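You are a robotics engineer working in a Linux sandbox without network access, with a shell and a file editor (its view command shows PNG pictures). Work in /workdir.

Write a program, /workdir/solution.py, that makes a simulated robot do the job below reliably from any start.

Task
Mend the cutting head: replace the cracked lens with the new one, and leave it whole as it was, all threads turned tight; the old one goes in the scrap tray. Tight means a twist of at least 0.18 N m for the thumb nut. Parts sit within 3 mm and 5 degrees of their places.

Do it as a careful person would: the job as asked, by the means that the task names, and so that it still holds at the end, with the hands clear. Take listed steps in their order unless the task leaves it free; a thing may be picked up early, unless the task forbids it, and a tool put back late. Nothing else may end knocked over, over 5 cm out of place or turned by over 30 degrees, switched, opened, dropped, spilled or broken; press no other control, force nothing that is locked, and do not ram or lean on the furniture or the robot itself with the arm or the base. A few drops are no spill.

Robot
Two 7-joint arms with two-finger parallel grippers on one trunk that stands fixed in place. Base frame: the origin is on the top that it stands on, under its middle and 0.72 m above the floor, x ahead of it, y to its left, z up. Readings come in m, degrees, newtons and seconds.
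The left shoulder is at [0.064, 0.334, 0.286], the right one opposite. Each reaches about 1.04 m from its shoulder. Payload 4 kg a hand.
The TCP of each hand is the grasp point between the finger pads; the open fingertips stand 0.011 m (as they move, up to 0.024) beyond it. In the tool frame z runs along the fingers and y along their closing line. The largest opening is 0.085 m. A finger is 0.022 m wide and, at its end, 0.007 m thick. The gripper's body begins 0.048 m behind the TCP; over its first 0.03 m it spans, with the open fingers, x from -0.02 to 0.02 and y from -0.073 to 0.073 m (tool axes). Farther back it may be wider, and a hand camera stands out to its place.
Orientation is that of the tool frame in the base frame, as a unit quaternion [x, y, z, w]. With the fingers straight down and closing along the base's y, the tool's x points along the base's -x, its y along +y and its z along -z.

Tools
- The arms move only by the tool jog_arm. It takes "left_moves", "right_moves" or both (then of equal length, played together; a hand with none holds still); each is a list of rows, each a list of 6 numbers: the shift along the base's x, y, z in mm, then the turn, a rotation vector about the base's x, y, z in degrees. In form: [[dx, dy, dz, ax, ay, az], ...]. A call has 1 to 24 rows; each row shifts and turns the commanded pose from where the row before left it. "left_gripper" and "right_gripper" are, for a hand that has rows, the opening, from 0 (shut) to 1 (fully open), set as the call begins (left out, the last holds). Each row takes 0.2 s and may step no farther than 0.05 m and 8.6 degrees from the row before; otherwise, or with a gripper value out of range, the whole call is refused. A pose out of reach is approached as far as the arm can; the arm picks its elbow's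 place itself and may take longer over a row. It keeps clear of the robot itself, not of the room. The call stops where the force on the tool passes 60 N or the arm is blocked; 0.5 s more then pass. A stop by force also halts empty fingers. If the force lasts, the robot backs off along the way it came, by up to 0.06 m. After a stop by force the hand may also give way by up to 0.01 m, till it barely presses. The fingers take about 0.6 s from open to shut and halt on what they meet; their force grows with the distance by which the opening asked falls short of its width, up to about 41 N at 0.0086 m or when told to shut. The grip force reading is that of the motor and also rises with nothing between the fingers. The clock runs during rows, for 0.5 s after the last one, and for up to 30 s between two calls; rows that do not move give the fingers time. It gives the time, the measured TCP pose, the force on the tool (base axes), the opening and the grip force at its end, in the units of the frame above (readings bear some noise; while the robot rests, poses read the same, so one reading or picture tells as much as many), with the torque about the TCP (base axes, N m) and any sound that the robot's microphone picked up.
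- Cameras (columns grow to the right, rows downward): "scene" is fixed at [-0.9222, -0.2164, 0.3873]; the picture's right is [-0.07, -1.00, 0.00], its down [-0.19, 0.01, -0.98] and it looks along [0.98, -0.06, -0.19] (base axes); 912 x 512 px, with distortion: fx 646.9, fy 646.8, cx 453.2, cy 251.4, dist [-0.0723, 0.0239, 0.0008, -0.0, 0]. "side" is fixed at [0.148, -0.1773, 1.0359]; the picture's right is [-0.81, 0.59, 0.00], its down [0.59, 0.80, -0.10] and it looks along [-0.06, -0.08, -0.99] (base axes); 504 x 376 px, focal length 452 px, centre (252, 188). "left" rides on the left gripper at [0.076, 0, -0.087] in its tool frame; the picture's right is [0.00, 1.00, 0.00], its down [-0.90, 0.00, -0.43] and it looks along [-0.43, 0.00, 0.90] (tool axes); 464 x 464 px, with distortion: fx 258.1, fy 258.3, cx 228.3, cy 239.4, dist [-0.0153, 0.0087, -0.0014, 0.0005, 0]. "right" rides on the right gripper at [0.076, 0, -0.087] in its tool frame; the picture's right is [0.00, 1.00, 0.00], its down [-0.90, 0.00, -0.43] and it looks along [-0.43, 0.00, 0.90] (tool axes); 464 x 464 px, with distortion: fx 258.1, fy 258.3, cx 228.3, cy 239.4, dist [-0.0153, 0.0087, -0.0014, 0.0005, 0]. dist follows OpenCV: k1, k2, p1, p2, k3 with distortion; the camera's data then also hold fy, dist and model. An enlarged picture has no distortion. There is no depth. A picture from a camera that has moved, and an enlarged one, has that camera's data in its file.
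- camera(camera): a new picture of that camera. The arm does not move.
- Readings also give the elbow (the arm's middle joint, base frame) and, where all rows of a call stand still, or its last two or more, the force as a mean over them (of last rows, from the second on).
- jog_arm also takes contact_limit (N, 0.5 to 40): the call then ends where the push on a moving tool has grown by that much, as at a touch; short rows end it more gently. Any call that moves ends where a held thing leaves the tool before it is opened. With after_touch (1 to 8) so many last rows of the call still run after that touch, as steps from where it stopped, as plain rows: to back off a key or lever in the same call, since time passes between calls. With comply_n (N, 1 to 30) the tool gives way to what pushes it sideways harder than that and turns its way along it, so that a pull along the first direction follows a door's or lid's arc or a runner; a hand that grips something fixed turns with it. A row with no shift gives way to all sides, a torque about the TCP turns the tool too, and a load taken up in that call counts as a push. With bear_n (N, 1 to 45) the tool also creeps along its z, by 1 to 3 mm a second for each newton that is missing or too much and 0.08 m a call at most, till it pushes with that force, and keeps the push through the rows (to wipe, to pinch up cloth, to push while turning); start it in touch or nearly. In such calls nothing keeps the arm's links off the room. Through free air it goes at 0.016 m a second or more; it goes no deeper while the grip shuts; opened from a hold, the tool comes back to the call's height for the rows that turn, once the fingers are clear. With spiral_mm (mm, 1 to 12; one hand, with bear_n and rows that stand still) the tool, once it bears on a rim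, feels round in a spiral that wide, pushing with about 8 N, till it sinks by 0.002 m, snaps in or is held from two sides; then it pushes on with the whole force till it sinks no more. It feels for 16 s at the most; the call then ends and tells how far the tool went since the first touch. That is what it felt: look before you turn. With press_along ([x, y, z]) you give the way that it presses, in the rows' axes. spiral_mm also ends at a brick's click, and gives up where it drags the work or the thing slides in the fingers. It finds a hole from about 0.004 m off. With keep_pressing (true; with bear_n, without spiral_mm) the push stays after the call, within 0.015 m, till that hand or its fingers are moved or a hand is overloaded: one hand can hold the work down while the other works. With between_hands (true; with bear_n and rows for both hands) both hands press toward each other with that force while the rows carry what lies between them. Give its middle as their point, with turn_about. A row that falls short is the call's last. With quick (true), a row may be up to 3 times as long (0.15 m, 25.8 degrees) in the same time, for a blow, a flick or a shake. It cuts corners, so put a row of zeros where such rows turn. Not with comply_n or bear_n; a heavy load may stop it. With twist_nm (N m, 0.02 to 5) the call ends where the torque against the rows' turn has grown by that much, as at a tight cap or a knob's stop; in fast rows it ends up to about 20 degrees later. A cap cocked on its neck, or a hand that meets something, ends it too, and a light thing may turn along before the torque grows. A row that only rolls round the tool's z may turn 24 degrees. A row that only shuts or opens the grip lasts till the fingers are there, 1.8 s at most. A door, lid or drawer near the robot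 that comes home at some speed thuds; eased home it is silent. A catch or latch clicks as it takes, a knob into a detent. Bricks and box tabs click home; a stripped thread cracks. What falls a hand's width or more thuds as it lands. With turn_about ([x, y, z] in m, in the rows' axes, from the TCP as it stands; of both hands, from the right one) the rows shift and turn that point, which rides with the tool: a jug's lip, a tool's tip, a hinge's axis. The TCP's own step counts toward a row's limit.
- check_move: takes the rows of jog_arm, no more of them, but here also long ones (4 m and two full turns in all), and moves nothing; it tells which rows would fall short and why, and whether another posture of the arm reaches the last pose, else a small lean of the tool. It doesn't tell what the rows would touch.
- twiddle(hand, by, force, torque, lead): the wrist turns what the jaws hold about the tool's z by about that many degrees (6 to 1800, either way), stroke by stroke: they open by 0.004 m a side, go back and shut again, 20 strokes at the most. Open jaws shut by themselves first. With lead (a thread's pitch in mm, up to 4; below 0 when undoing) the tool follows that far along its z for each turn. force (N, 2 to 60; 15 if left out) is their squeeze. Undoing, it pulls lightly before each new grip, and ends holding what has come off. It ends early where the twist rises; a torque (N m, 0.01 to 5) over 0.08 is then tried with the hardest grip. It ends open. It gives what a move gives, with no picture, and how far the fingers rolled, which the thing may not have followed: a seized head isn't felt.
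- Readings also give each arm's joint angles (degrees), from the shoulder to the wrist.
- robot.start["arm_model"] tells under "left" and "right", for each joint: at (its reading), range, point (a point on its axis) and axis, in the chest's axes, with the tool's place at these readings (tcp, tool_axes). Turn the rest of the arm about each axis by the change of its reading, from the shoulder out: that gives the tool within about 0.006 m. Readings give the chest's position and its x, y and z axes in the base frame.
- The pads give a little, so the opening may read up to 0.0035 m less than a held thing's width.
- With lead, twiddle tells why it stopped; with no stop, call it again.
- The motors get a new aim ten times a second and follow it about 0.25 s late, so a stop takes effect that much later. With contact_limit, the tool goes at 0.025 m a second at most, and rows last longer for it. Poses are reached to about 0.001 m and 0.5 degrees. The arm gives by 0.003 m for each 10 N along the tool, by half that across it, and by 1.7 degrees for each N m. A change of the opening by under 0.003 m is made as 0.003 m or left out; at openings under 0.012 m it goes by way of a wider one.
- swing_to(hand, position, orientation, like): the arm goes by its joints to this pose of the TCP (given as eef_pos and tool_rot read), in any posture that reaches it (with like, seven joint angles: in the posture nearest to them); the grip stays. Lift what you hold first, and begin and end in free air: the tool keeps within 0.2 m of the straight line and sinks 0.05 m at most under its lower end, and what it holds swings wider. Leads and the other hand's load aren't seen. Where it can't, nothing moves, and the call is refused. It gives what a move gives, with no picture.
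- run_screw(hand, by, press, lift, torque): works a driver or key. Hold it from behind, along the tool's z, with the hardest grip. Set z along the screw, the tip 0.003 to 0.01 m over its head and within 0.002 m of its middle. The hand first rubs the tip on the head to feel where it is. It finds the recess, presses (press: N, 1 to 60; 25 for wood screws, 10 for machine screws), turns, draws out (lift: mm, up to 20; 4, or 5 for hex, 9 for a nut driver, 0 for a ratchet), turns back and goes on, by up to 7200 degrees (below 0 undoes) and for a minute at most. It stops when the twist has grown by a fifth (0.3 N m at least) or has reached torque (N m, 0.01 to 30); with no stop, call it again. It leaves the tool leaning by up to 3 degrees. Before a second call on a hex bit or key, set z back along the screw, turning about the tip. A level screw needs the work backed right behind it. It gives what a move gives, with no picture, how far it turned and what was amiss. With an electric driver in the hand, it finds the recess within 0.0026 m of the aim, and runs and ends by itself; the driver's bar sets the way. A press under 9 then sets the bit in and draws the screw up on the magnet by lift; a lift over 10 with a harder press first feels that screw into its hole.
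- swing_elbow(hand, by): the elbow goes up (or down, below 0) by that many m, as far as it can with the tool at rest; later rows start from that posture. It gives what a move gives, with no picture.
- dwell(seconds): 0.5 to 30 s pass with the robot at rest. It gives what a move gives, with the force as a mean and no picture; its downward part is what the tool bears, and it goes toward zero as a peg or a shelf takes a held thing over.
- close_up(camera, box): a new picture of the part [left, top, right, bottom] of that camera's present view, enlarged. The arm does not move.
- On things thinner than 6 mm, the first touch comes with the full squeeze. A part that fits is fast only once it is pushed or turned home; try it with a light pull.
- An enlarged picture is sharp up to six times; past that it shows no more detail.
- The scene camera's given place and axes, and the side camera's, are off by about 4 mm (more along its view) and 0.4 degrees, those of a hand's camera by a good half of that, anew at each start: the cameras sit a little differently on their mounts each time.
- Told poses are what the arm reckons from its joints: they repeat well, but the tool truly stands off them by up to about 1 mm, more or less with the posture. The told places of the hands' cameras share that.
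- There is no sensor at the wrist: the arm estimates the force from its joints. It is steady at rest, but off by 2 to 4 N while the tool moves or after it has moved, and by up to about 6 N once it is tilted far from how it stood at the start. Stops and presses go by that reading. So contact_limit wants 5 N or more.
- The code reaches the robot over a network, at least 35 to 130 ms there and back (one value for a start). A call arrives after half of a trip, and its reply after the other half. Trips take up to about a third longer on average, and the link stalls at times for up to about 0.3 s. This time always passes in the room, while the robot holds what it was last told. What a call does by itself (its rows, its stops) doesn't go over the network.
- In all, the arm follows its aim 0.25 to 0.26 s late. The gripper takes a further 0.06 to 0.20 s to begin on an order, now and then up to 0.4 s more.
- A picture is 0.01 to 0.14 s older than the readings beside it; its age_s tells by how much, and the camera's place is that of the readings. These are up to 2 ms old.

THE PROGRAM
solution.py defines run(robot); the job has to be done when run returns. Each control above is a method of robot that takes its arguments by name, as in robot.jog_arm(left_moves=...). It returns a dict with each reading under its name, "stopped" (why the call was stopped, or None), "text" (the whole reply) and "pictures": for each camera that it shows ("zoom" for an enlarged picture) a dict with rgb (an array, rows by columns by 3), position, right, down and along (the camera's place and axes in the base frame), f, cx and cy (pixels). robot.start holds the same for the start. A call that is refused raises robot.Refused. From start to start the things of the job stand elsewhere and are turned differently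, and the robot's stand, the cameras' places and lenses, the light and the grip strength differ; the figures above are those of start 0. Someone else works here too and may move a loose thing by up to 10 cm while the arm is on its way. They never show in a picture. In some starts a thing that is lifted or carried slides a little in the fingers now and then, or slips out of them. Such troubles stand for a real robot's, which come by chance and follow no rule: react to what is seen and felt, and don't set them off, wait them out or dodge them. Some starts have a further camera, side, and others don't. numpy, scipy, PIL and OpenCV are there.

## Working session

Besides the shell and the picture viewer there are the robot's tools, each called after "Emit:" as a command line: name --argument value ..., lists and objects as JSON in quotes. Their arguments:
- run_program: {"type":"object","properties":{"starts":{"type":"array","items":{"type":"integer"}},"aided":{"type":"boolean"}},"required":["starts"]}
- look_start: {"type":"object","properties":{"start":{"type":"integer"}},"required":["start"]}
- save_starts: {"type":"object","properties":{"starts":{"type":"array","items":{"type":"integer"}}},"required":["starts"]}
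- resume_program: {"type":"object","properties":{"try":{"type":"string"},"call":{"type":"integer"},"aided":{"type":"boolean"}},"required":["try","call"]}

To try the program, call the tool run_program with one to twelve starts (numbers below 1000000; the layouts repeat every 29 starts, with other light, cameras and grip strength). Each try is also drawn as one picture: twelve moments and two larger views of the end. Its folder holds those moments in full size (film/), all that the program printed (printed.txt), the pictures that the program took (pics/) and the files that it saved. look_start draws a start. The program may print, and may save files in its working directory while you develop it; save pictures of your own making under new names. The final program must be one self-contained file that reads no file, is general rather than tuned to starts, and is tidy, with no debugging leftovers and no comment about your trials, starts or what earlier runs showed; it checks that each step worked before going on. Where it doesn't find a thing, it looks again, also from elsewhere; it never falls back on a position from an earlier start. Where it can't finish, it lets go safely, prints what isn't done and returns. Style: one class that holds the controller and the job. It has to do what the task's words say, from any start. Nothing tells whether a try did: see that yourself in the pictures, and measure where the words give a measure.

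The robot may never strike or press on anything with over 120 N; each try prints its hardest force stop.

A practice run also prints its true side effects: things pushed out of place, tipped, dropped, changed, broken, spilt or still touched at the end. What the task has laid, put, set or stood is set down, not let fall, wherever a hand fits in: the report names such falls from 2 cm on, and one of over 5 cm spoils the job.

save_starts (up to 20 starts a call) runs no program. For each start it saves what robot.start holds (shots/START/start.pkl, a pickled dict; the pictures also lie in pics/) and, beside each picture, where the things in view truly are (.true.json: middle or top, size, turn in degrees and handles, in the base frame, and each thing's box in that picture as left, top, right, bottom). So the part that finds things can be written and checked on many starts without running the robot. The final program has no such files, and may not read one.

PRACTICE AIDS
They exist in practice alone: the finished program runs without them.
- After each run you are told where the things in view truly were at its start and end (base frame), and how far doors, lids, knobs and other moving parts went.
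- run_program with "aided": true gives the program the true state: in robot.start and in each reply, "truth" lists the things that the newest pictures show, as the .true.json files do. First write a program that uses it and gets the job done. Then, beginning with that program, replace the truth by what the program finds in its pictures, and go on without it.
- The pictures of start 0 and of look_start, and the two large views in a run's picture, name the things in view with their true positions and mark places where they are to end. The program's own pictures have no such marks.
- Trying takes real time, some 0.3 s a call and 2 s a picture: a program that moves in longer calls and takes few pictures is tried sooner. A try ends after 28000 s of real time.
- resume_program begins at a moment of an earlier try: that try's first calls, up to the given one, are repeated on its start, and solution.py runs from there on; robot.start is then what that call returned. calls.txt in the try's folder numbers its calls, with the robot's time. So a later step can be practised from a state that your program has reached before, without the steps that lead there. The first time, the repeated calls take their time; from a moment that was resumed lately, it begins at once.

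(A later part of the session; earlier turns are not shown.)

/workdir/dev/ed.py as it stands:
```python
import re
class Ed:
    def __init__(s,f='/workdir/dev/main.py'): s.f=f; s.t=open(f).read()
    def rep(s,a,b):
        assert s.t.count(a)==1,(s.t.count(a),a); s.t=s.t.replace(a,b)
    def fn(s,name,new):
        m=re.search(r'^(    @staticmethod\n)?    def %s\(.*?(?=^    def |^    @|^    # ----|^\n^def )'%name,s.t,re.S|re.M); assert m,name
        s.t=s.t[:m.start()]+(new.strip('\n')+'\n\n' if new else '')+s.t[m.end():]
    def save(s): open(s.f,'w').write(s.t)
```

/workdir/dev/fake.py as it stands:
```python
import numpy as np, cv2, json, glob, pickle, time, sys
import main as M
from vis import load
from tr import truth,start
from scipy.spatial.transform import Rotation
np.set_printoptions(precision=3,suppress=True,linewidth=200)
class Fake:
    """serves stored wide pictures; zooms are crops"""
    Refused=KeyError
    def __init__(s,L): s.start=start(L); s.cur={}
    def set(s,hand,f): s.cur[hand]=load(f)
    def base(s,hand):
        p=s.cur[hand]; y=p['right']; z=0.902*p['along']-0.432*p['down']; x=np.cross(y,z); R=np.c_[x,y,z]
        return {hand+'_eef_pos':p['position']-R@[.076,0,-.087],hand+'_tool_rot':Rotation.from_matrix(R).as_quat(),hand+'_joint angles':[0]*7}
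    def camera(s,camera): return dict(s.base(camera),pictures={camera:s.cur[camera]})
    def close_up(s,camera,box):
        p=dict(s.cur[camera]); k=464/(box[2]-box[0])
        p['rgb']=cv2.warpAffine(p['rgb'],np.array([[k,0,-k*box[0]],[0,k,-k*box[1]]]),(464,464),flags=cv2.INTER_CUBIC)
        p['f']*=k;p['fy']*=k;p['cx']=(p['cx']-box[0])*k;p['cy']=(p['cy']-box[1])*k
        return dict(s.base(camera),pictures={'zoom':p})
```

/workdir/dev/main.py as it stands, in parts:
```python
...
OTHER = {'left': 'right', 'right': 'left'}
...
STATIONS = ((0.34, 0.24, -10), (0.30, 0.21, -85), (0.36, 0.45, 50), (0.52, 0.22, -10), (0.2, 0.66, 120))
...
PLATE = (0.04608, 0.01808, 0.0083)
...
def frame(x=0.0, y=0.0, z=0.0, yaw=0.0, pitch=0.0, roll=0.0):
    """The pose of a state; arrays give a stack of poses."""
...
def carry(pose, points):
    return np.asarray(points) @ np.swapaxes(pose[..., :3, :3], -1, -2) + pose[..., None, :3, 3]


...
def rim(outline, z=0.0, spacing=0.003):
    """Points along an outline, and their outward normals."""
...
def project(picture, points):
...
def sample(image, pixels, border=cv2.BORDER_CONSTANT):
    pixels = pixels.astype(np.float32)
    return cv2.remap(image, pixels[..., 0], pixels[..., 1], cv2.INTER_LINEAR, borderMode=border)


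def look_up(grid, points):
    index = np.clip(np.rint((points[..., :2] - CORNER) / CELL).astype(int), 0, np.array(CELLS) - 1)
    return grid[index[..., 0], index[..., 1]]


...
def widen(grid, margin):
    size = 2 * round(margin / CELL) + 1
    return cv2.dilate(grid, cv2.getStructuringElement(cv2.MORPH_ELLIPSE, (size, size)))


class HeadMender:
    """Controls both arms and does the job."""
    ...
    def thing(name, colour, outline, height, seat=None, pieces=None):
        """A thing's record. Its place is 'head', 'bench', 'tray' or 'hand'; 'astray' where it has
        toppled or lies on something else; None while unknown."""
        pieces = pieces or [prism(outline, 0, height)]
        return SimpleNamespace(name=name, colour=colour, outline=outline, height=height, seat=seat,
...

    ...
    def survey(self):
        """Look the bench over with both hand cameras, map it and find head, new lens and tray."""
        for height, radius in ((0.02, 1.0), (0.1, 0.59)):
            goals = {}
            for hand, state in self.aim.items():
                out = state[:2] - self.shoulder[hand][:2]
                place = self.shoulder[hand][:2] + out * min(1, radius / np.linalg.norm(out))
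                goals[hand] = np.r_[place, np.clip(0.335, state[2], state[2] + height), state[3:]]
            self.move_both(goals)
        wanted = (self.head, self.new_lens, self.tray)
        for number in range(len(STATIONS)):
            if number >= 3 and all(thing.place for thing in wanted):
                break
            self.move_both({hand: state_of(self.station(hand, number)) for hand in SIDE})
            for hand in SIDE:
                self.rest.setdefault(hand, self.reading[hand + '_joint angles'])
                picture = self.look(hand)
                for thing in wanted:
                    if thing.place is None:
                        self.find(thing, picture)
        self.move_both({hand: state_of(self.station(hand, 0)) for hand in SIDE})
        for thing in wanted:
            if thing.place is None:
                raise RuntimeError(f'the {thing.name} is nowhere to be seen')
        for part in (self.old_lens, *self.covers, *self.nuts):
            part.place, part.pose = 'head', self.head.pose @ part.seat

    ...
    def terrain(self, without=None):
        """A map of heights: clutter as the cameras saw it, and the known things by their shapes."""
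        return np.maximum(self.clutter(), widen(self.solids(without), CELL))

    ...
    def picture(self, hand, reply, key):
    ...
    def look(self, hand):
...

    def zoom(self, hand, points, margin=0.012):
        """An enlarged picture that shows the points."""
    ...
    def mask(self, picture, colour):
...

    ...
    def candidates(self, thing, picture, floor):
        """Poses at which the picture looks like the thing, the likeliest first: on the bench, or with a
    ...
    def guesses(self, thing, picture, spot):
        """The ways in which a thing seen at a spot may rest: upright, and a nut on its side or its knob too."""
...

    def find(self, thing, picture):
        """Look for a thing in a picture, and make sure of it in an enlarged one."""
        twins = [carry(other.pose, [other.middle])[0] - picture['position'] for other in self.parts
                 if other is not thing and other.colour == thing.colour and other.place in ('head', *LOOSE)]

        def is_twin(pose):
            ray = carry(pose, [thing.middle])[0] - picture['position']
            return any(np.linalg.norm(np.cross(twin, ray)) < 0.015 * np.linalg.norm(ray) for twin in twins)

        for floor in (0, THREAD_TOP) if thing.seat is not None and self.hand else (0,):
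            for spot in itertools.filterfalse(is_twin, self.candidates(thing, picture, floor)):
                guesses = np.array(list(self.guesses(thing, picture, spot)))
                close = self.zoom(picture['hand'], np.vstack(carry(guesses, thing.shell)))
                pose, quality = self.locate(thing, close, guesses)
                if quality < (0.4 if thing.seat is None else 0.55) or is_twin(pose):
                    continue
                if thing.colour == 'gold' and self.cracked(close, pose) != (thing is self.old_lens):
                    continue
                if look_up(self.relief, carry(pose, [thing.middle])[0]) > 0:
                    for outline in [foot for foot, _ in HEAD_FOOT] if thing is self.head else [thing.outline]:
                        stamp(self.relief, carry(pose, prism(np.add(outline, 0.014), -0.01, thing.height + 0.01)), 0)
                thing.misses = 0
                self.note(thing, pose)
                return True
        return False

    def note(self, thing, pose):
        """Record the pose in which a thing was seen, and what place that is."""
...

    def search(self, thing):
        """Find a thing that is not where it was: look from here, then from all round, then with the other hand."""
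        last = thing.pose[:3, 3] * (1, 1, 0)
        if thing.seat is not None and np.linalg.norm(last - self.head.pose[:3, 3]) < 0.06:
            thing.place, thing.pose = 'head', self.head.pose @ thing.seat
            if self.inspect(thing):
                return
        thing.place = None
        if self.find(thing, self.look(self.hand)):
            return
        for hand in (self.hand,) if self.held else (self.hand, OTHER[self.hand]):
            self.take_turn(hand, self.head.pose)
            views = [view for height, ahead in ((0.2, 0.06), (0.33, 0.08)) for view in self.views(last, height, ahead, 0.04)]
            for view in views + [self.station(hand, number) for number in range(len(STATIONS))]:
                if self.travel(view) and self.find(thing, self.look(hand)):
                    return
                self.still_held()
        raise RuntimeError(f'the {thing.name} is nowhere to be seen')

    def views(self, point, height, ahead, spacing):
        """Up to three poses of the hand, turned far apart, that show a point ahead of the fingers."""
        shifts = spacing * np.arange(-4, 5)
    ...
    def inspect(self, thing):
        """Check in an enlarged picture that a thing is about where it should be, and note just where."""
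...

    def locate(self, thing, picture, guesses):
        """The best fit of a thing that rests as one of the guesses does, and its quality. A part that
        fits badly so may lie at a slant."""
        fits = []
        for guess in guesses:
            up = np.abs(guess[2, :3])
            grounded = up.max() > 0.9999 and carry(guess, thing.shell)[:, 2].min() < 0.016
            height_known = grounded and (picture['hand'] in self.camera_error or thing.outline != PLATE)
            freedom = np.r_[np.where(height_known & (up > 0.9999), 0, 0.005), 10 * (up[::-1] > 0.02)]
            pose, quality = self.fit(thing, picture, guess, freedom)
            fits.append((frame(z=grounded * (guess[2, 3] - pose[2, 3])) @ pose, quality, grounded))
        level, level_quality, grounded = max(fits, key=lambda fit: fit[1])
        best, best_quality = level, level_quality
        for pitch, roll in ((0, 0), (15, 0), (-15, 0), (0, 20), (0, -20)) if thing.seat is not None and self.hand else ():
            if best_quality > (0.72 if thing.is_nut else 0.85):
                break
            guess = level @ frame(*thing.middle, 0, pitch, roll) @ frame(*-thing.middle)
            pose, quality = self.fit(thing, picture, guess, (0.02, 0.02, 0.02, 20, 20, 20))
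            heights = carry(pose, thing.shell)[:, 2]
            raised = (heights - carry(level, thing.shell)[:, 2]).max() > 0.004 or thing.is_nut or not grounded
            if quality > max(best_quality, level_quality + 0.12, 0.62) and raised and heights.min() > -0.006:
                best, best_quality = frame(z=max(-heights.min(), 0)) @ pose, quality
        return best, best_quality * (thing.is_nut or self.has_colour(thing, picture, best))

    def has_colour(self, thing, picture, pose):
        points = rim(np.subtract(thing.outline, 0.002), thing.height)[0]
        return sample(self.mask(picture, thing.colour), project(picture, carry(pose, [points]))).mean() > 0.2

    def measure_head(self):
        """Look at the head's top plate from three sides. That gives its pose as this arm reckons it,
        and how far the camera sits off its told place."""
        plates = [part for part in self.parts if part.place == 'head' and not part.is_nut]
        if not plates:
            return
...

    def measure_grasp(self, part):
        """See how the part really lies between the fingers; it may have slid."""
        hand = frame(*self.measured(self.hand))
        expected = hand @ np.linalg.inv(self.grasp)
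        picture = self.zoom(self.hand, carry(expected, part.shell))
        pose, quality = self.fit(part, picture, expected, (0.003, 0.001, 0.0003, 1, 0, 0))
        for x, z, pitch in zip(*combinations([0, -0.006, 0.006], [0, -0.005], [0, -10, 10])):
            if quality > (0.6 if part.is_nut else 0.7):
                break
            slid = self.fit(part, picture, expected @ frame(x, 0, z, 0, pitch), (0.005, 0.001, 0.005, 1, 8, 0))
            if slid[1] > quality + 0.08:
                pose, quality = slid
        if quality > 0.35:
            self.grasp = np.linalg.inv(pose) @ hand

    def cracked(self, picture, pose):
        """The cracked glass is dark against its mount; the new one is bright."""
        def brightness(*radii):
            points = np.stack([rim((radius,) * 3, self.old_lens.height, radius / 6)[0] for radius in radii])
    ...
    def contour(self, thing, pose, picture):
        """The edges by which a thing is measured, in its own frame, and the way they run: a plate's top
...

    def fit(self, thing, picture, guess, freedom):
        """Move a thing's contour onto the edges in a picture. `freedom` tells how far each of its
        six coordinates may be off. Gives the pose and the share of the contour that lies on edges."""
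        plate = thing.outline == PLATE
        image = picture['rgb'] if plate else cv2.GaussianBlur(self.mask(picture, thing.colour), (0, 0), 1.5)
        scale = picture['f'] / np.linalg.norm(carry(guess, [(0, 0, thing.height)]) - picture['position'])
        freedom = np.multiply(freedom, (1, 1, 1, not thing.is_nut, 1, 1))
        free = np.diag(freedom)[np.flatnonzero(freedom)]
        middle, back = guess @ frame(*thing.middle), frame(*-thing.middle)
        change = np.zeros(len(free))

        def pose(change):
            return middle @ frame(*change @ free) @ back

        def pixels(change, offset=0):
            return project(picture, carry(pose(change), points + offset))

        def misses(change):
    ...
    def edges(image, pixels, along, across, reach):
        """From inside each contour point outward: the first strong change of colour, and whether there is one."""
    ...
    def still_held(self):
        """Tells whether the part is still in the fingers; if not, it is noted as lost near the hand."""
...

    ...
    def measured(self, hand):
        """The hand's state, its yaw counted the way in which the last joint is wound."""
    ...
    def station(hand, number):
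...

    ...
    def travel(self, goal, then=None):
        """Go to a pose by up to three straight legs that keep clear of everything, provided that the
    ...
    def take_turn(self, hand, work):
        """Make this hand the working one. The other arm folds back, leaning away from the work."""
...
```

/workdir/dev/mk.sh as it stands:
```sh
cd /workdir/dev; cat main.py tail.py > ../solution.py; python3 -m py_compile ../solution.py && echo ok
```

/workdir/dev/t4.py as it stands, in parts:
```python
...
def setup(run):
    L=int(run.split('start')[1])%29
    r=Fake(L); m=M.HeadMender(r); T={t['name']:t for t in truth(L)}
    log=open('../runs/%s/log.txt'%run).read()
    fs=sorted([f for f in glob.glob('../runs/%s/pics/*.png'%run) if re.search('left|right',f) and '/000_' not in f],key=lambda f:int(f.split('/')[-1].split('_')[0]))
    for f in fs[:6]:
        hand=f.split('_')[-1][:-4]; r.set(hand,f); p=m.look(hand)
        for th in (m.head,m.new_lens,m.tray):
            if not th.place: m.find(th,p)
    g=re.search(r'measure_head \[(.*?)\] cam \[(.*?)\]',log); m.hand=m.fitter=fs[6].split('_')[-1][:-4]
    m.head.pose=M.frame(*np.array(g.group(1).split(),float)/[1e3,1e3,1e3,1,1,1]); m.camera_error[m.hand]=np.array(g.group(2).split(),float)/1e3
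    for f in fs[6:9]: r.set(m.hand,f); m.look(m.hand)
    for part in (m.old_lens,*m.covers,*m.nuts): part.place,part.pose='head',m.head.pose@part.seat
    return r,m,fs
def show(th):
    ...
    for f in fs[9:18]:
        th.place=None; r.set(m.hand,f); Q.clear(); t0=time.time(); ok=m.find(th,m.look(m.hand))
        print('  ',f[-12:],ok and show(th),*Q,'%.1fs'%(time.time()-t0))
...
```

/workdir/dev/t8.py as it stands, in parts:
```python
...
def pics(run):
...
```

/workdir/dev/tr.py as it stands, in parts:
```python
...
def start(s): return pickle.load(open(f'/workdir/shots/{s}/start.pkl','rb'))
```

View /tmp/m.png

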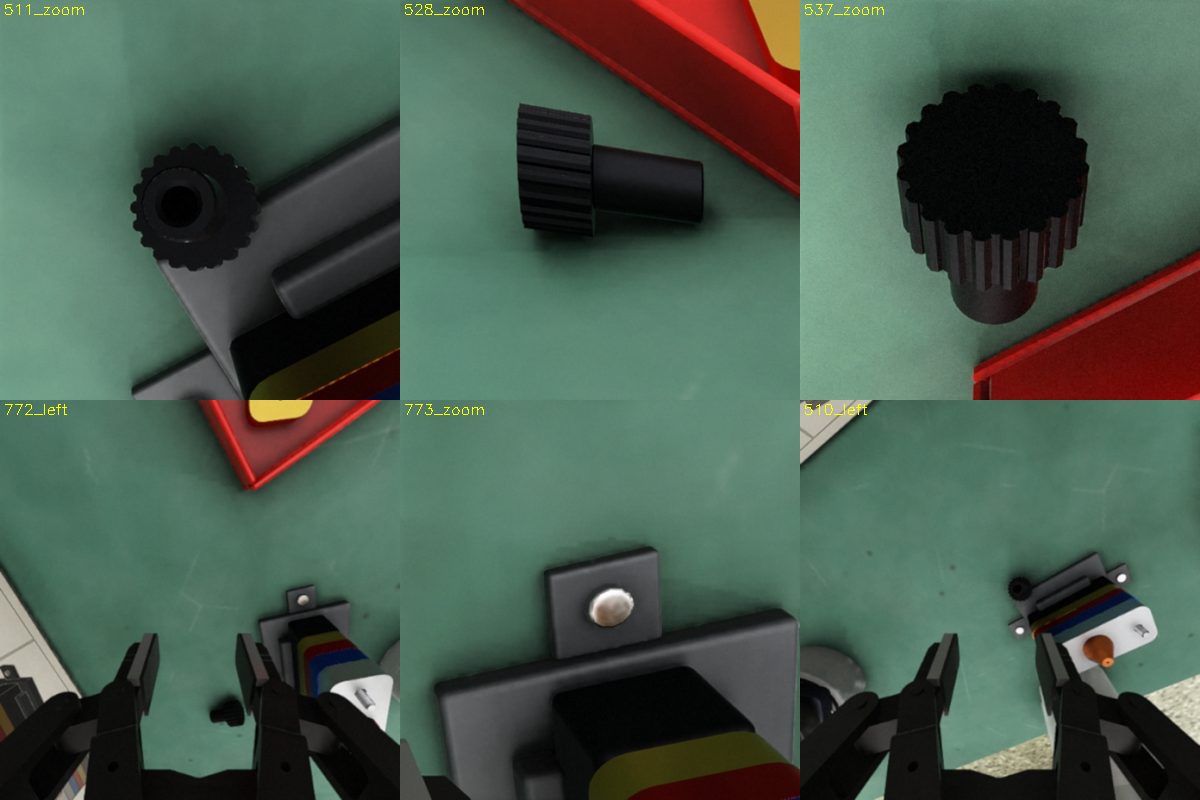

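```bash
cd /workdir/dev && cat > e_.py <<'EOF'
from ed import Ed
e=Ed()
e.fn('locate','''
    def locate(self, thing, picture, guesses):
        """The best fit of a thing that rests as one of the guesses does, and its quality. A part that
        fits badly so may lie at another slant."""
        fits = []
        for guess in guesses:
            grounded = carry(guess, thing.shell)[:, 2].min() < 0.016
            height_known = grounded and (picture['hand'] in self.camera_error or thing.outline != PLATE)
            freedom = (0.005, 0.005, 0 if height_known else 0.005, 10, 0, 0)
            pose, quality = self.fit(thing, picture, guess, freedom, level=True)
            fits.append((frame(z=grounded * (guess[2, 3] - pose[2, 3])) @ pose, quality, grounded))
        level, level_quality, grounded = max(fits, key=lambda fit: fit[1])
        best, best_quality = level, level_quality
        slants = ((0, 0), (15, 0), (-15, 0), (0, 20), (0, -20)) if thing.seat is not None and self.hand else ()
        for pitch, roll in slants:
            if best_quality > (0.78 if thing.is_nut else 0.85):
                break
            guess = level @ frame(*thing.middle, 0, pitch, roll) @ frame(*-thing.middle)
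            pose, quality = self.fit(thing, picture, guess, (0.02, 0.02, 0.02, 20, 20, 20))
            heights = carry(pose, thing.shell)[:, 2]
            raised = (heights - carry(level, thing.shell)[:, 2]).max() > 0.004 or thing.is_nut or not grounded
            if quality > max(best_quality, level_quality + 0.12, 0.62) and raised and self.supported(thing, pose):
                best, best_quality = frame(z=max(-heights.min(), 0)) @ pose, quality
        plausible = self.supported(thing, best) and (thing.is_nut or self.has_colour(thing, picture, best))
        return best, best_quality * plausible

    def supported(self, thing, pose):
        """Whether a thing in this pose neither sinks into the bench nor floats in the air."""
        points = carry(pose, thing.shell)
        below = look_up(widen(self.terrain(without=thing), 0.015), points)
        return points[:, 2].min() > -0.006 and (points[:, 2] - below).min() < 0.008
''')
e.rep('''    def fit(self, thing, picture, guess, freedom):
        """Move a thing's contour onto the edges in a picture. `freedom` tells how far each of its
        six coordinates may be off. Gives the pose and the share of the contour that lies on edges."""''',
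'''    def fit(self, thing, picture, guess, freedom, level=False):
        """Move a thing's contour onto the edges in a picture. `freedom` tells how far each of its six
        coordinates may be off, in its own axes or in level ones. Gives the pose and the share of the
        contour that lies on edges."""''')
e.rep("""        freedom = np.multiply(freedom, (1, 1, 1, not thing.is_nut, 1, 1))
        free = np.diag(freedom)[np.flatnonzero(freedom)]
        middle, back = guess @ frame(*thing.middle), frame(*-thing.middle)
""","""        middle = frame(*carry(guess, [thing.middle])[0]) if level else guess @ frame(*thing.middle)
        back = np.linalg.inv(middle) @ guess
        spins = thing.is_nut and abs(back[2, 2]) > 0.99
        freedom = np.multiply(freedom, (1, 1, 1, not spins, 1, 1))
        free = np.diag(freedom)[np.flatnonzero(freedom)]
""")
e.rep("    def find(self, thing, picture):","    def find(self, thing, picture, least_quality):")
e.rep("if quality < (0.4 if thing.seat is None else 0.55) or is_twin(pose):","if quality < least_quality or is_twin(pose):")
e.rep("                        self.find(thing, picture)\n","                        self.find(thing, picture, 0.4)\n")
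e.fn('search','''
    def search(self, thing):
        """Find a thing that is not where it was: look from here, then from all round, then with the
        other hand. A doubtful sighting counts only in the second round."""
        last = thing.pose[:3, 3] * (1, 1, 0)
        if thing.seat is not None and np.linalg.norm(last - self.head.pose[:3, 3]) < 0.06:
            thing.place, thing.pose = 'head', self.head.pose @ thing.seat
            if self.inspect(thing):
                return
        thing.place = None
        hands = (self.hand,) if self.held else (self.hand, OTHER[self.hand])
        for hand, least_quality in itertools.product(hands, (0.4,) if thing is self.tray else (0.7, 0.55)):
            self.take_turn(hand, self.head.pose)
            views = [None, *self.views(last, 0.2, 0.06, 0.04), *self.views(last, 0.33, 0.08, 0.04),
                     *(self.station(hand, number) for number in range(len(STATIONS)))]
            for view in views:
                if (view is None or self.travel(view)) and self.find(thing, self.look(hand), least_quality):
                    return
                self.still_held()
        raise RuntimeError(f'the {thing.name} is nowhere to be seen')
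''')
e.save()
EOF
python3 e_.py && sed -i 's/m.find(th,p)/m.find(th,p,0.4)/; s/m.find(th,m.look(m.hand))/m.find(th,m.look(m.hand),0.55)/' t4.py && cat > t9.py <<'EOF'
from t8 import *
# (run, thing index, wide pic, zoom pic)
C=[('015_start14',5,43,44),('015_start14',5,46,47),('015_start14',6,54,55),('014_start27',5,16,17),('014_start27',5,22,23),('014_start27',5,16,19),('014_start27',5,16,20),('014_start7',5,50,51),('014_start9',6,46,47)]
def go(run,k,a,b,floor=0,off=()):
    r,m,fs=setup(run); P=pics(run); th=m.parts[k]; th.place=None
    for o in off: m.parts[o].place=None
    r.set(m.hand,P[a]); wide=m.look(m.hand); r.set(m.hand,P[b]); z=m.picture(m.hand,dict(pictures={'zoom':r.cur[m.hand]}),'zoom')
    c=list(m.candidates(th,wide,floor))
    if not c: print(run,b,'no candidates'); return
    spot=min(c,key=lambda s:np.linalg.norm(M.project(z,M.carry(s,[th.middle]))-232))
    t0=time.time(); pose,q=m.locate(th,z,np.array(list(m.guesses(th,wide,spot)))); m.note(th,pose); print(run,b,show(th),'q%.2f'%q,'%.1fs'%(time.time()-t0))
if __name__=='__main__':
    for c in C: go(*c)
EOF
python3 t9.py; python3 t4.py | cut -c1-130; grep -h -B1 "> search" ../runs/01[45]_*/log.txt | grep locate | cut -c1-130
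```

```text
015_start14 44 astray mid [ 187.9 -213.6   23.4] axis [-0.22 -0.19 -0.96] q0.73 2.0s
015_start14 47 astray mid [ 353.5 -350.4   10.9] axis [0.86 0.43 0.27] q0.59 2.2s
015_start14 55 astray mid [ 207.2 -312.    12.7] axis [1.   0.05 0.  ] q0.45 2.2s
014_start27 17 astray mid [ 215.4 -150.    10.9] axis [0.87 0.42 0.27] q0.74 2.1s
014_start27 23 astray mid [ 214.5 -150.3   10.9] axis [0.86 0.43 0.27] q0.68 2.6s
014_start27 19 astray mid [ 201.4 -278.1   25.9] axis [0.88 0.38 0.27] q0.36 2.6s
014_start27 20 astray mid [ 178.3 -254.    25.9] axis [0.31 0.91 0.27] q0.41 2.2s
014_start7 51 astray mid [ 298.9 -129.8   10.9] axis [-0.46 -0.85  0.27] q1.00 2.2s
014_start9 47 astray mid [134.2 -77.6  17.5] axis [ 0.  0. -1.] q0.90 2.3s
013_start2 ['0.59', '0.53', '0.95']
   473_left.png False 0.33 0.29 0.38 0.34 0.38 13.8s
   479_left.png astray mid [ 209.7 -109.7   12.7] axis [ 0.56 -0.83  0.  ] 0.94 2.5s
   484_left.png astray mid [ 209.6 -110.8   12.7] axis [ 0.56 -0.83  0.  ] 0.97 2.0s
   488_left.png astray mid [ 208.9 -111.1   12.7] axis [ 0.56 -0.83  0.  ] 0.87 2.0s
   493_left.png astray mid [ 209.4 -108.7   12.7] axis [ 0.57 -0.82  0.  ] 0.76 2.7s
   498_left.png astray mid [ 210.1 -109.7   12.7] axis [ 0.57 -0.82  0.  ] 0.64 2.4s
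   503_left.png astray mid [ 209.  -111.    12.7] axis [ 0.58 -0.82  0.  ] 0.71 2.4s
   509_left.png False 0.35 0.37 4.6s
   514_left.png False 0.26 2.8s
013_start27 ['0.63', '0.57', '0.58']
   187_left.png False 0.47 0.32 0.45 0.29 0.33 0.42 14.4s
   282_left.png False 0.29 0.25 0.34 0.30 8.7s
   288_left.png astray mid [ 204.4 -175.4   19.5] axis [-0.14  0.11 -0.98] 0.83 2.4s
   293_left.png astray mid [ 213.2 -172.2   19.2] axis [-0.05  0.14 -0.99] 0.85 2.1s
   298_left.png astray mid [ 215.  -175.9   18.3] axis [ 0.    0.07 -1.  ] 0.98 2.1s
   303_left.png False 0.52 0.35 0.38 0.43 0.25 0.00 0.38 0.00 19.5s
   309_left.png False 0.41 0.31 0.35 0.43 0.25 0.00 0.00 0.34 19.6s
   314_left.png astray mid [ 218.1 -179.2   20.5] axis [-0.21  0.07 -0.98] 0.47 0.75 4.7s
   319_left.png False 0.28 0.23 0.20 8.2s
013_start9 ['0.41', '0.42', '0.64']
   143_left.png astray mid [351.4  62.3  12.7] axis [-0.83  0.56  0.  ] 0.80 2.4s
   150_left.png astray mid [352.1  61.6  12.7] axis [-0.84  0.55  0.  ] 0.89 2.1s
   156_left.png astray mid [352.2  60.7  12.7] axis [-0.84  0.55  0.  ] 0.67 2.5s
   163_left.png astray mid [351.8  60.7  10.9] axis [-0.83  0.5   0.27] 0.82 2.5s
   168_left.png astray mid [354.9  60.9  10.9] axis [-0.82  0.51  0.27] 0.59 2.9s
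   175_left.png astray mid [353.3  59.7  10.9] axis [-0.82  0.51  0.27] 0.65 3.0s
   181_left.png astray mid [351.   60.3  12.7] axis [-0.87  0.49  0.  ] 0.57 3.0s
   187_left.png False 0.48 0.30 0.33 0.35 0.00 14.0s
   194_left.png False 0.51 0.38 0.30 0.24 0.00 0.36 0.00 17.5s
013_start12 ['0.73', '0.45', '0.81']
   365_left.png astray mid [ 178.4 -272.6   94.5] axis [-0.11  0.12  0.99] 0.10 0.04 0.99 1.4s
   368_left.png astray mid [ 178.6 -272.5   95. ] axis [-0.1   0.14  0.98] 0.07 0.09 0.07 0.93 2.4s
   372_left.png astray mid [ 178.5 -273.    95.3] axis [-0.11  0.16  0.98] 0.04 0.08 0.07 0.92 2.5s
   376_left.png astray mid [ 178.6 -273.2   94.8] axis [-0.11  0.11  0.99] 0.03 0.10 0.94 1.9s
   380_left.png astray mid [ 179.2 -271.1   98.7] axis [0. 0. 1.] 0.18 0.06 0.09 0.07 0.09 0.71 5.7s
   384_left.png astray mid [ 179.2 -272.8   97.8] axis [-0.14  0.17  0.97] 0.19 0.10 0.08 0.77 4.9s
   387_left.png astray mid [ 178.5 -273.5   96.6] axis [-0.15  0.11  0.98] 0.16 0.07 0.09 0.74 4.7s
   391_left.png False 3.4s
   394_left.png False 3.4s
012_start24 ['0.79', '0.50', '0.88']
   481_left.png bench mid [ 151.6 -112.7    7. ] axis [0. 0. 1.] 0.96 0.3s
   484_left.png bench mid [ 150.  -112.7    7. ] axis [0. 0. 1.] 0.67 0.9s
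   487_left.png bench mid [ 152.2 -113.2    7. ] axis [0. 0. 1.] 0.93 0.5s
   490_left.png bench mid [ 152.  -115.3    7. ] axis [0. 0. 1.] 0.91 0.5s
   493_left.png bench mid [ 151.1 -112.5    7. ] axis [0. 0. 1.] 0.72 1.8s
   496_left.png bench mid [ 152.4 -114.3    7. ] axis [0. 0. 1.] 0.75 1.6s
   499_left.png astray mid [ 151.4 -116.    10.3] axis [0.02 0.02 1.  ] 0.75 1.6s
   503_left.png bench mid [ 151.5 -110.1    7. ] axis [0. 0. 1.] 0.71 1.7s
   506_left.png False 0.27 0.26 0.06 0.26 0.22 4.7s
   > locate p27 cracked lens [221.7 -381.0 0.0 26.4 -0.0 0.0] q0.88 TRUE [222 -381] z0 yaw26 tilt0 cpu0.0
   > locate p30 cracked lens [219.5 -382.2 0.0 33.7 -0.0 0.0] q1.00 TRUE [220 -383] z0 yaw34 tilt0 cpu0.0
   > locate p41 spacer plate [180.3 -44.2 0.0 105.1 -0.0 0.0] q1.00 TRUE [181 -45] z0 yaw-75 tilt0 cpu0.0
   > locate p41 nozzle block [295.7 -224.8 0.0 103.6 -0.0 0.0] q0.93 TRUE [296 -226] z0 yaw-77 tilt0 cpu0.0
   > locate p23 first thumb nut [198.8 -159.3 12.7 30.0 90.0 1.2] q0.64 TRUE [215 -151] z-8 yaw-60 tilt75 cpu1.0
   > locate p44 new lens [53.2 -158.6 0.0 31.7 -0.0 0.0] q1.00 TRUE [53 -159] z0 yaw32 tilt0 cpu0.0
   > locate p51 first thumb nut [307.0 -115.2 6.5 -121.5 73.1 -2.5] q0.99 TRUE [297 -129] z-8 yaw-82 tilt75 cpu0.8
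   > locate p47 second thumb nut [134.2 -77.6 35.0 180.0 0.0 180.0] q0.90 TRUE [134 -77] z0 yaw164 tilt180 cpu0.8
   > locate p29 spacer plate [262.3 -261.8 0.0 107.0 -0.0 0.0] q1.00 TRUE [263 -262] z0 yaw-73 tilt0 cpu0.0
   > locate p38 nozzle block [189.8 -114.9 0.0 102.4 -0.0 0.0] q0.96 TRUE [191 -115] z0 yaw-77 tilt0 cpu0.0
   > locate p44 first thumb nut [191.8 -210.4 40.1 180.0 -13.1 -169.2] q0.73 TRUE [189 -213] z-1 yaw33 tilt154 cpu2.4
   > locate p47 first thumb nut [337.5 -357.1 7.0 -0.3 74.7 -25.9] q0.68 TRUE [353 -348] z-8 yaw64 tilt75 cpu2.6
   > locate p55 second thumb nut [151.6 -313.6 -65.2 0.0 74.5 -20.4] q0.55 TRUE [153 -252] z84 yaw-121 tilt0 cpu2.8
   > locate p39 first thumb nut [391.9 -364.8 8.4 160.0 74.5 1.7] q0.99 TRUE [377 -358] z-11 yaw-134 tilt75 cpu2.3
   > locate p38 nozzle block [64.0 -69.4 0.0 77.3 -0.0 0.0] q0.96 TRUE [64 -69] z0 yaw-102 tilt0 cpu0.0
   > locate p33 window cell [390.9 -288.2 0.0 71.3 -0.0 0.0] q1.00 TRUE [391 -288] z0 yaw-109 tilt0 cpu0.0
   > locate p40 first thumb nut [244.2 -216.9 0.0 0.0 -0.0 0.0] q0.85 TRUE [243 -217] z0 yaw-146 tilt0 cpu1.8
   > locate p18 second thumb nut [286.7 -279.7 0.0 0.0 -0.0 0.0] q1.00 TRUE [286 -280] z0 yaw-121 tilt0 cpu2.3
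   > locate p45 second thumb nut [314.7 -176.7 12.7 -120.0 90.0 -21.2] q0.97 TRUE [312 -194] z-5 yaw171 tilt90 cpu2.3
   > locate p38 first thumb nut [150.4 -169.6 0.0 0.0 -0.0 0.0] q0.88 TRUE [150 -169] z0 yaw-143 tilt1 cpu1.9
   > locate p19 first thumb nut [285.9 -36.9 10.2 -160.0 74.5 -12.7] q0.88 TRUE [270 -46] z-8 yaw126 tilt75 cpu2.4
```

```bash
cd /workdir/dev && cat > t_.py <<'EOF'
from t9 import *
ims=[]
ol=M.HeadMender.locate
def loc(s,th,p,g):
    r=ol(s,th,p,g); im=(np.clip(p['rgb'],0,1)**0.6*255).astype(np.uint8)[...,::-1].copy()
    cs,_=cv2.findContours((s.mask(p,'black')>0).astype(np.uint8),cv2.RETR_LIST,cv2.CHAIN_APPROX_NONE); cv2.drawContours(im,cs,-1,(0,255,255),1)
    for q in M.project(p,M.carry(r[0],s.contour(th,r[0],p)[0])): cv2.circle(im,tuple(int(v) for v in q),2,(0,0,255),-1)
    ims.append(im[50:420,50:420]); return r
M.HeadMender.locate=loc
for c in C[:6]: go(*c)
cv2.imwrite('/tmp/a.png',np.vstack([np.hstack(ims[:3]),np.hstack(ims[3:])]))
EOF
python3 t_.py >/dev/null
```

```text
Traceback (most recent call last):
  File "/workdir/dev/t_.py", line 11, in <module>
    cv2.imwrite('/tmp/a.png',np.vstack([np.hstack(ims[:3]),np.hstack(ims[3:])]))
                             ~~~~~~~~~^^^^^^^^^^^^^^^^^^^^^^^^^^^^^^^^^^^^^^^^^
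ValueError: all the input array dimensions except for the concatenation axis must match exactly, but along dimension 1, the array at index 0 has size 1110 and the array at index 1 has size 7770
```

View /tmp/a.png

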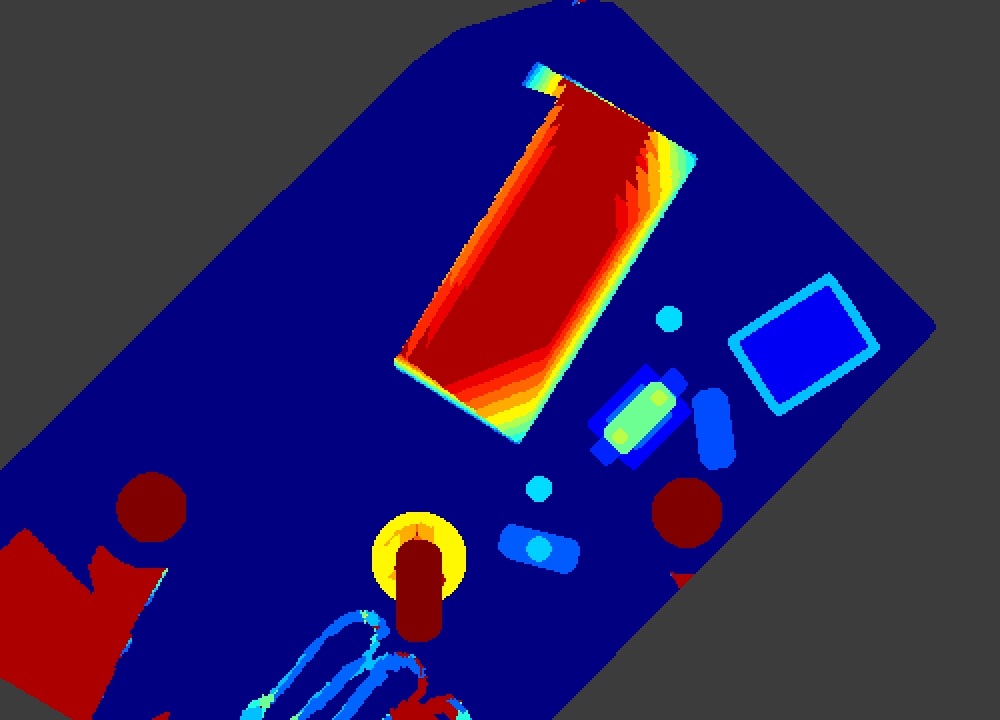

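```bash
cd /workdir/dev && sed -i 's/    ims.append(im\[50:420,50:420\]); return r/    if th.is_nut: ims.append(im[80:380,80:380])\n    return r/' t_.py && python3 t_.py >/dev/null && echo done
```

```text
done
```

View /tmp/a.png

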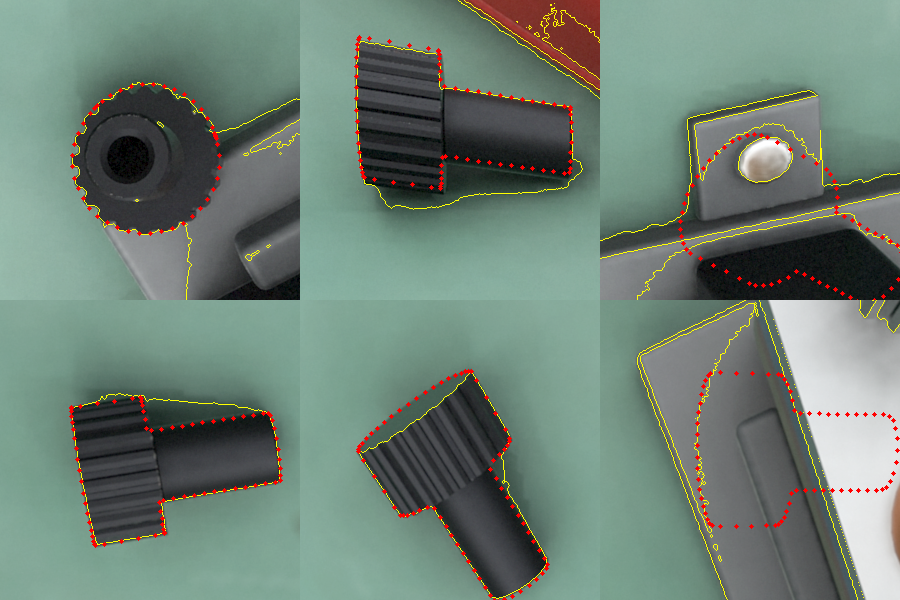

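```bash
cd /workdir/dev && cat > t10.py <<'EOF'
from t8 import *
om=M.HeadMender.mask
def variant(thr,sig):
    def mask(s,p,c):
        if c!='black' or thr is None: return om(s,p,c)
        g=cv2.GaussianBlur(p['rgb']@np.float32((-.5,1,-.5)),(0,0),sig)
        return (p['hsv'][...,2]<0.3).astype(np.float32)*(g<thr)
    return mask
D=[]
for d in sorted(glob.glob('../runs/01[45]_*')):
    run=d.split('/')[-1]; log=open(d+'/log.txt').read(); P=pics(run); L=int(run.split('start')[1])%29
    r=Fake(L); m=M.HeadMender(r); g=re.search(r'measure_head \[(.*?)\] cam \[(.*?)\]',log); m.hand='left'
    m.camera_error['left']=np.array(g.group(2).split(),float)/1e3
    r.set('left',P[1]); m.look('left')
    for g in re.finditer(r'> (locate|fit) p(\d+) \w+ thumb nut \[(.*?)\] q([\d.]+)',log):
        if float(g.group(4))<0.58 or not re.search(r'pic %s left'%g.group(2),log): continue
        pose=M.frame(*np.array(g.group(3).split(),float)/[1e3,1e3,1e3,1,1,1]); r.set('left',P[int(g.group(2))]); z=m.picture('left',dict(pictures={'zoom':r.cur['left']}),'zoom')
        z['position']=r.cur['left']['position']*1.0
        hs=np.array(re.findall(r'\ds l \S+ \[(.*?)\]',log[:g.start()])[-1].split(),float)/[1e3,1e3,1e3,1,1,1]; H=M.frame(*hs); z['position']+=H[:3,:3]@m.camera_error['left']
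        kind=('lying' if abs(pose[2,2])<.9 else 'stand') if g.group(1)=='locate' else 'held' if 'measure_grasp' in log[g.end():g.end()+130] else 'seat'
        D.append((kind,m,z,pose,H))
for thr,sig in ((None,0),(0.008,1),(0.012,1),(0.012,2),(0.016,1),(0.02,1),(0.03,1)):
    M.HeadMender.mask=variant(thr,sig); R={}
    for kind,m,z,pose,H in D:
        n=m.nuts[0]; m.held=n if kind=='held' else None; m.grasp=np.linalg.inv(pose)@H
        p,q=m.fit(n,z,pose,(0.003,0.001,0.0003,1,0,0)) if kind=='held' else m.fit(n,z,pose,(.0002,.0002,.004,0,0,0)) if kind=='seat' else m.fit(n,z,pose,(.005,.005,0,10,0,0),level=True)
        R.setdefault(kind,[]).append((q,np.linalg.norm(p[:3,3]-pose[:3,3])*1e3))
    print(thr,sig,' | '.join('%s n%d q%s d%.1f'%(k,len(v),np.percentile(np.array(v)[:,0],[0,10,50]).round(2),np.percentile(np.array(v)[:,1],90)) for k,v in R.items()))
EOF
python3 t10.py
```

```text
None 0 held n67 q[0.61 0.76 0.88] d0.2 | stand n103 q[0.67 0.9  0.94] d0.1 | seat n38 q[0.75 0.81 0.9 ] d0.2 | lying n15 q[0.64 0.66 0.86] d0.1
0.008 1 held n67 q[0.19 0.43 0.61] d56.5 | stand n103 q[0.26 0.3  0.4 ] d0.8 | seat n38 q[0.51 0.58 0.71] d19.7 | lying n15 q[0.39 0.41 0.49] d1.1
0.012 1 held n67 q[0.37 0.51 0.67] d40.6 | stand n103 q[0.3  0.34 0.42] d0.7 | seat n38 q[0.51 0.6  0.78] d22.3 | lying n15 q[0.49 0.56 0.63] d0.7
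0.012 2 held n67 q[0.29 0.56 0.69] d37.6 | stand n103 q[0.3  0.32 0.42] d0.6 | seat n38 q[0.57 0.71 0.8 ] d5.8 | lying n15 q[0.45 0.47 0.57] d1.0
0.016 1 held n67 q[0.36 0.57 0.72] d32.5 | stand n103 q[0.36 0.44 0.54] d0.7 | seat n38 q[0.51 0.72 0.85] d3.2 | lying n15 q[0.61 0.63 0.71] d0.6
0.02 1 held n67 q[0.46 0.58 0.72] d20.3 | stand n103 q[0.46 0.54 0.66] d0.7 | seat n38 q[0.73 0.77 0.85] d2.1 | lying n15 q[0.62 0.65 0.74] d0.5
0.03 1 held n67 q[0.5  0.64 0.83] d1.2 | stand n103 q[0.56 0.72 0.86] d0.5 | seat n38 q[0.77 0.8  0.9 ] d0.7 | lying n15 q[0.64 0.68 0.77] d0.3
```

```bash
cd /workdir/dev && cat > e_.py <<'EOF'
from ed import Ed
e=Ed()
e.fn('has_colour','''
    def has_colour(self, thing, picture, pose):
        """Whether the picture shows the thing's colour within its contour."""
        if thing.is_nut:
            points, share = (thing.shell - thing.middle) * (0.6, 0.6, 0.8) + thing.middle, 0.7
        else:
            points, share = rim(np.subtract(thing.outline, 0.002), thing.height)[0], 0.2
        return sample(self.mask(picture, thing.colour), project(picture, carry(pose, [points]))).mean() > share
''')
e.rep("""        plausible = self.supported(thing, best) and (thing.is_nut or self.has_colour(thing, picture, best))
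        return best, best_quality * plausible
""","""        return best, best_quality * (self.supported(thing, best) and self.has_colour(thing, picture, best))
""")
e.rep("else (0.7, 0.55)","else (0.63, 0.51)")
e.fn('measure_grasp','''
    def measure_grasp(self, part):
        """See how the part really lies between the fingers; it may have slid."""
        hand = frame(*self.measured(self.hand))
        expected = hand @ np.linalg.inv(self.planned_grasp)
        picture = self.zoom(self.hand, carry(expected, part.shell))
        tries = [(expected, (0.003, 0.001, 0.0003, 1, 0, 0))]
        tries += [(expected @ frame(x, 0, z, 0, pitch), (0.005, 0.001, 0.005, 1, 8, 0))
                  for x, z, pitch in itertools.product((0, -0.006, 0.006), (0, -0.005), (0, -10, 10))]
        best = 0.3
        for guess, freedom in tries:
            pose, quality = self.fit(part, picture, guess, freedom)
            slide = np.linalg.norm(carry(pose, [part.middle]) - carry(expected, [part.middle]))
            if quality > best + 0.08 and slide < 0.012:
                best, self.grasp = quality, np.linalg.inv(pose) @ hand
            if best > (0.6 if part.is_nut else 0.7):
                return
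''')
e.save()
EOF
python3 e_.py; python3 t9.py; cat >> t10.py <<'EOF'
M.HeadMender.mask=om
v=[M.sample(m.mask(z,'black'),M.project(z,M.carry(pose,[(m.nuts[0].shell-m.nuts[0].middle)*(0.6,0.6,0.8)+m.nuts[0].middle]))).mean() for kind,m,z,pose,H in D if kind!='held']
print(np.sort(v)[:12].round(2))
EOF
sed -i 's/^for thr,sig in .*/for thr,sig in ():/' t10.py; python3 t10.py; sh mk.sh; cp main.py main_016.py
```

```text
015_start14 44 astray mid [ 187.9 -213.6   23.4] axis [-0.22 -0.19 -0.96] q0.73 2.2s
015_start14 47 astray mid [ 353.5 -350.4   10.9] axis [0.86 0.43 0.27] q0.59 2.7s
015_start14 55 astray mid [ 207.2 -312.    12.7] axis [1.   0.05 0.  ] q0.45 2.4s
014_start27 17 astray mid [ 215.4 -150.    10.9] axis [0.87 0.42 0.27] q0.74 2.7s
014_start27 23 astray mid [ 214.5 -150.3   10.9] axis [0.86 0.43 0.27] q0.68 2.5s
014_start27 19 astray mid [ 201.4 -278.1   25.9] axis [0.88 0.38 0.27] q0.36 2.8s
014_start27 20 astray mid [ 178.3 -254.    25.9] axis [0.31 0.91 0.27] q0.41 2.3s
014_start7 51 astray mid [ 298.9 -129.8   10.9] axis [-0.46 -0.85  0.27] q1.00 1.8s
014_start9 47 astray mid [134.2 -77.6  17.5] axis [ 0.  0. -1.] q0.90 1.8s
[0.79 0.83 0.86 0.89 0.93 0.98 0.99 0.99 1.   1.   1.   1.  ]
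ok
```

```bash
cd /workdir/dev && cat > e_.py <<'EOF'
from ed import Ed
e=Ed()
e.fn('has_colour','''
    def has_colour(self, thing, picture, pose):
        """Whether the picture shows the thing's colour just within its outline."""
        points = rim(np.subtract(thing.outline, 0.002), thing.middle[2] if thing.is_nut else thing.height)[0]
        return sample(self.mask(picture, thing.colour), project(picture, carry(pose, [points]))).mean() > 0.2
''')
e.save()
EOF
python3 e_.py; sh mk.sh; cp main.py main_016.py
```

```text
ok
```

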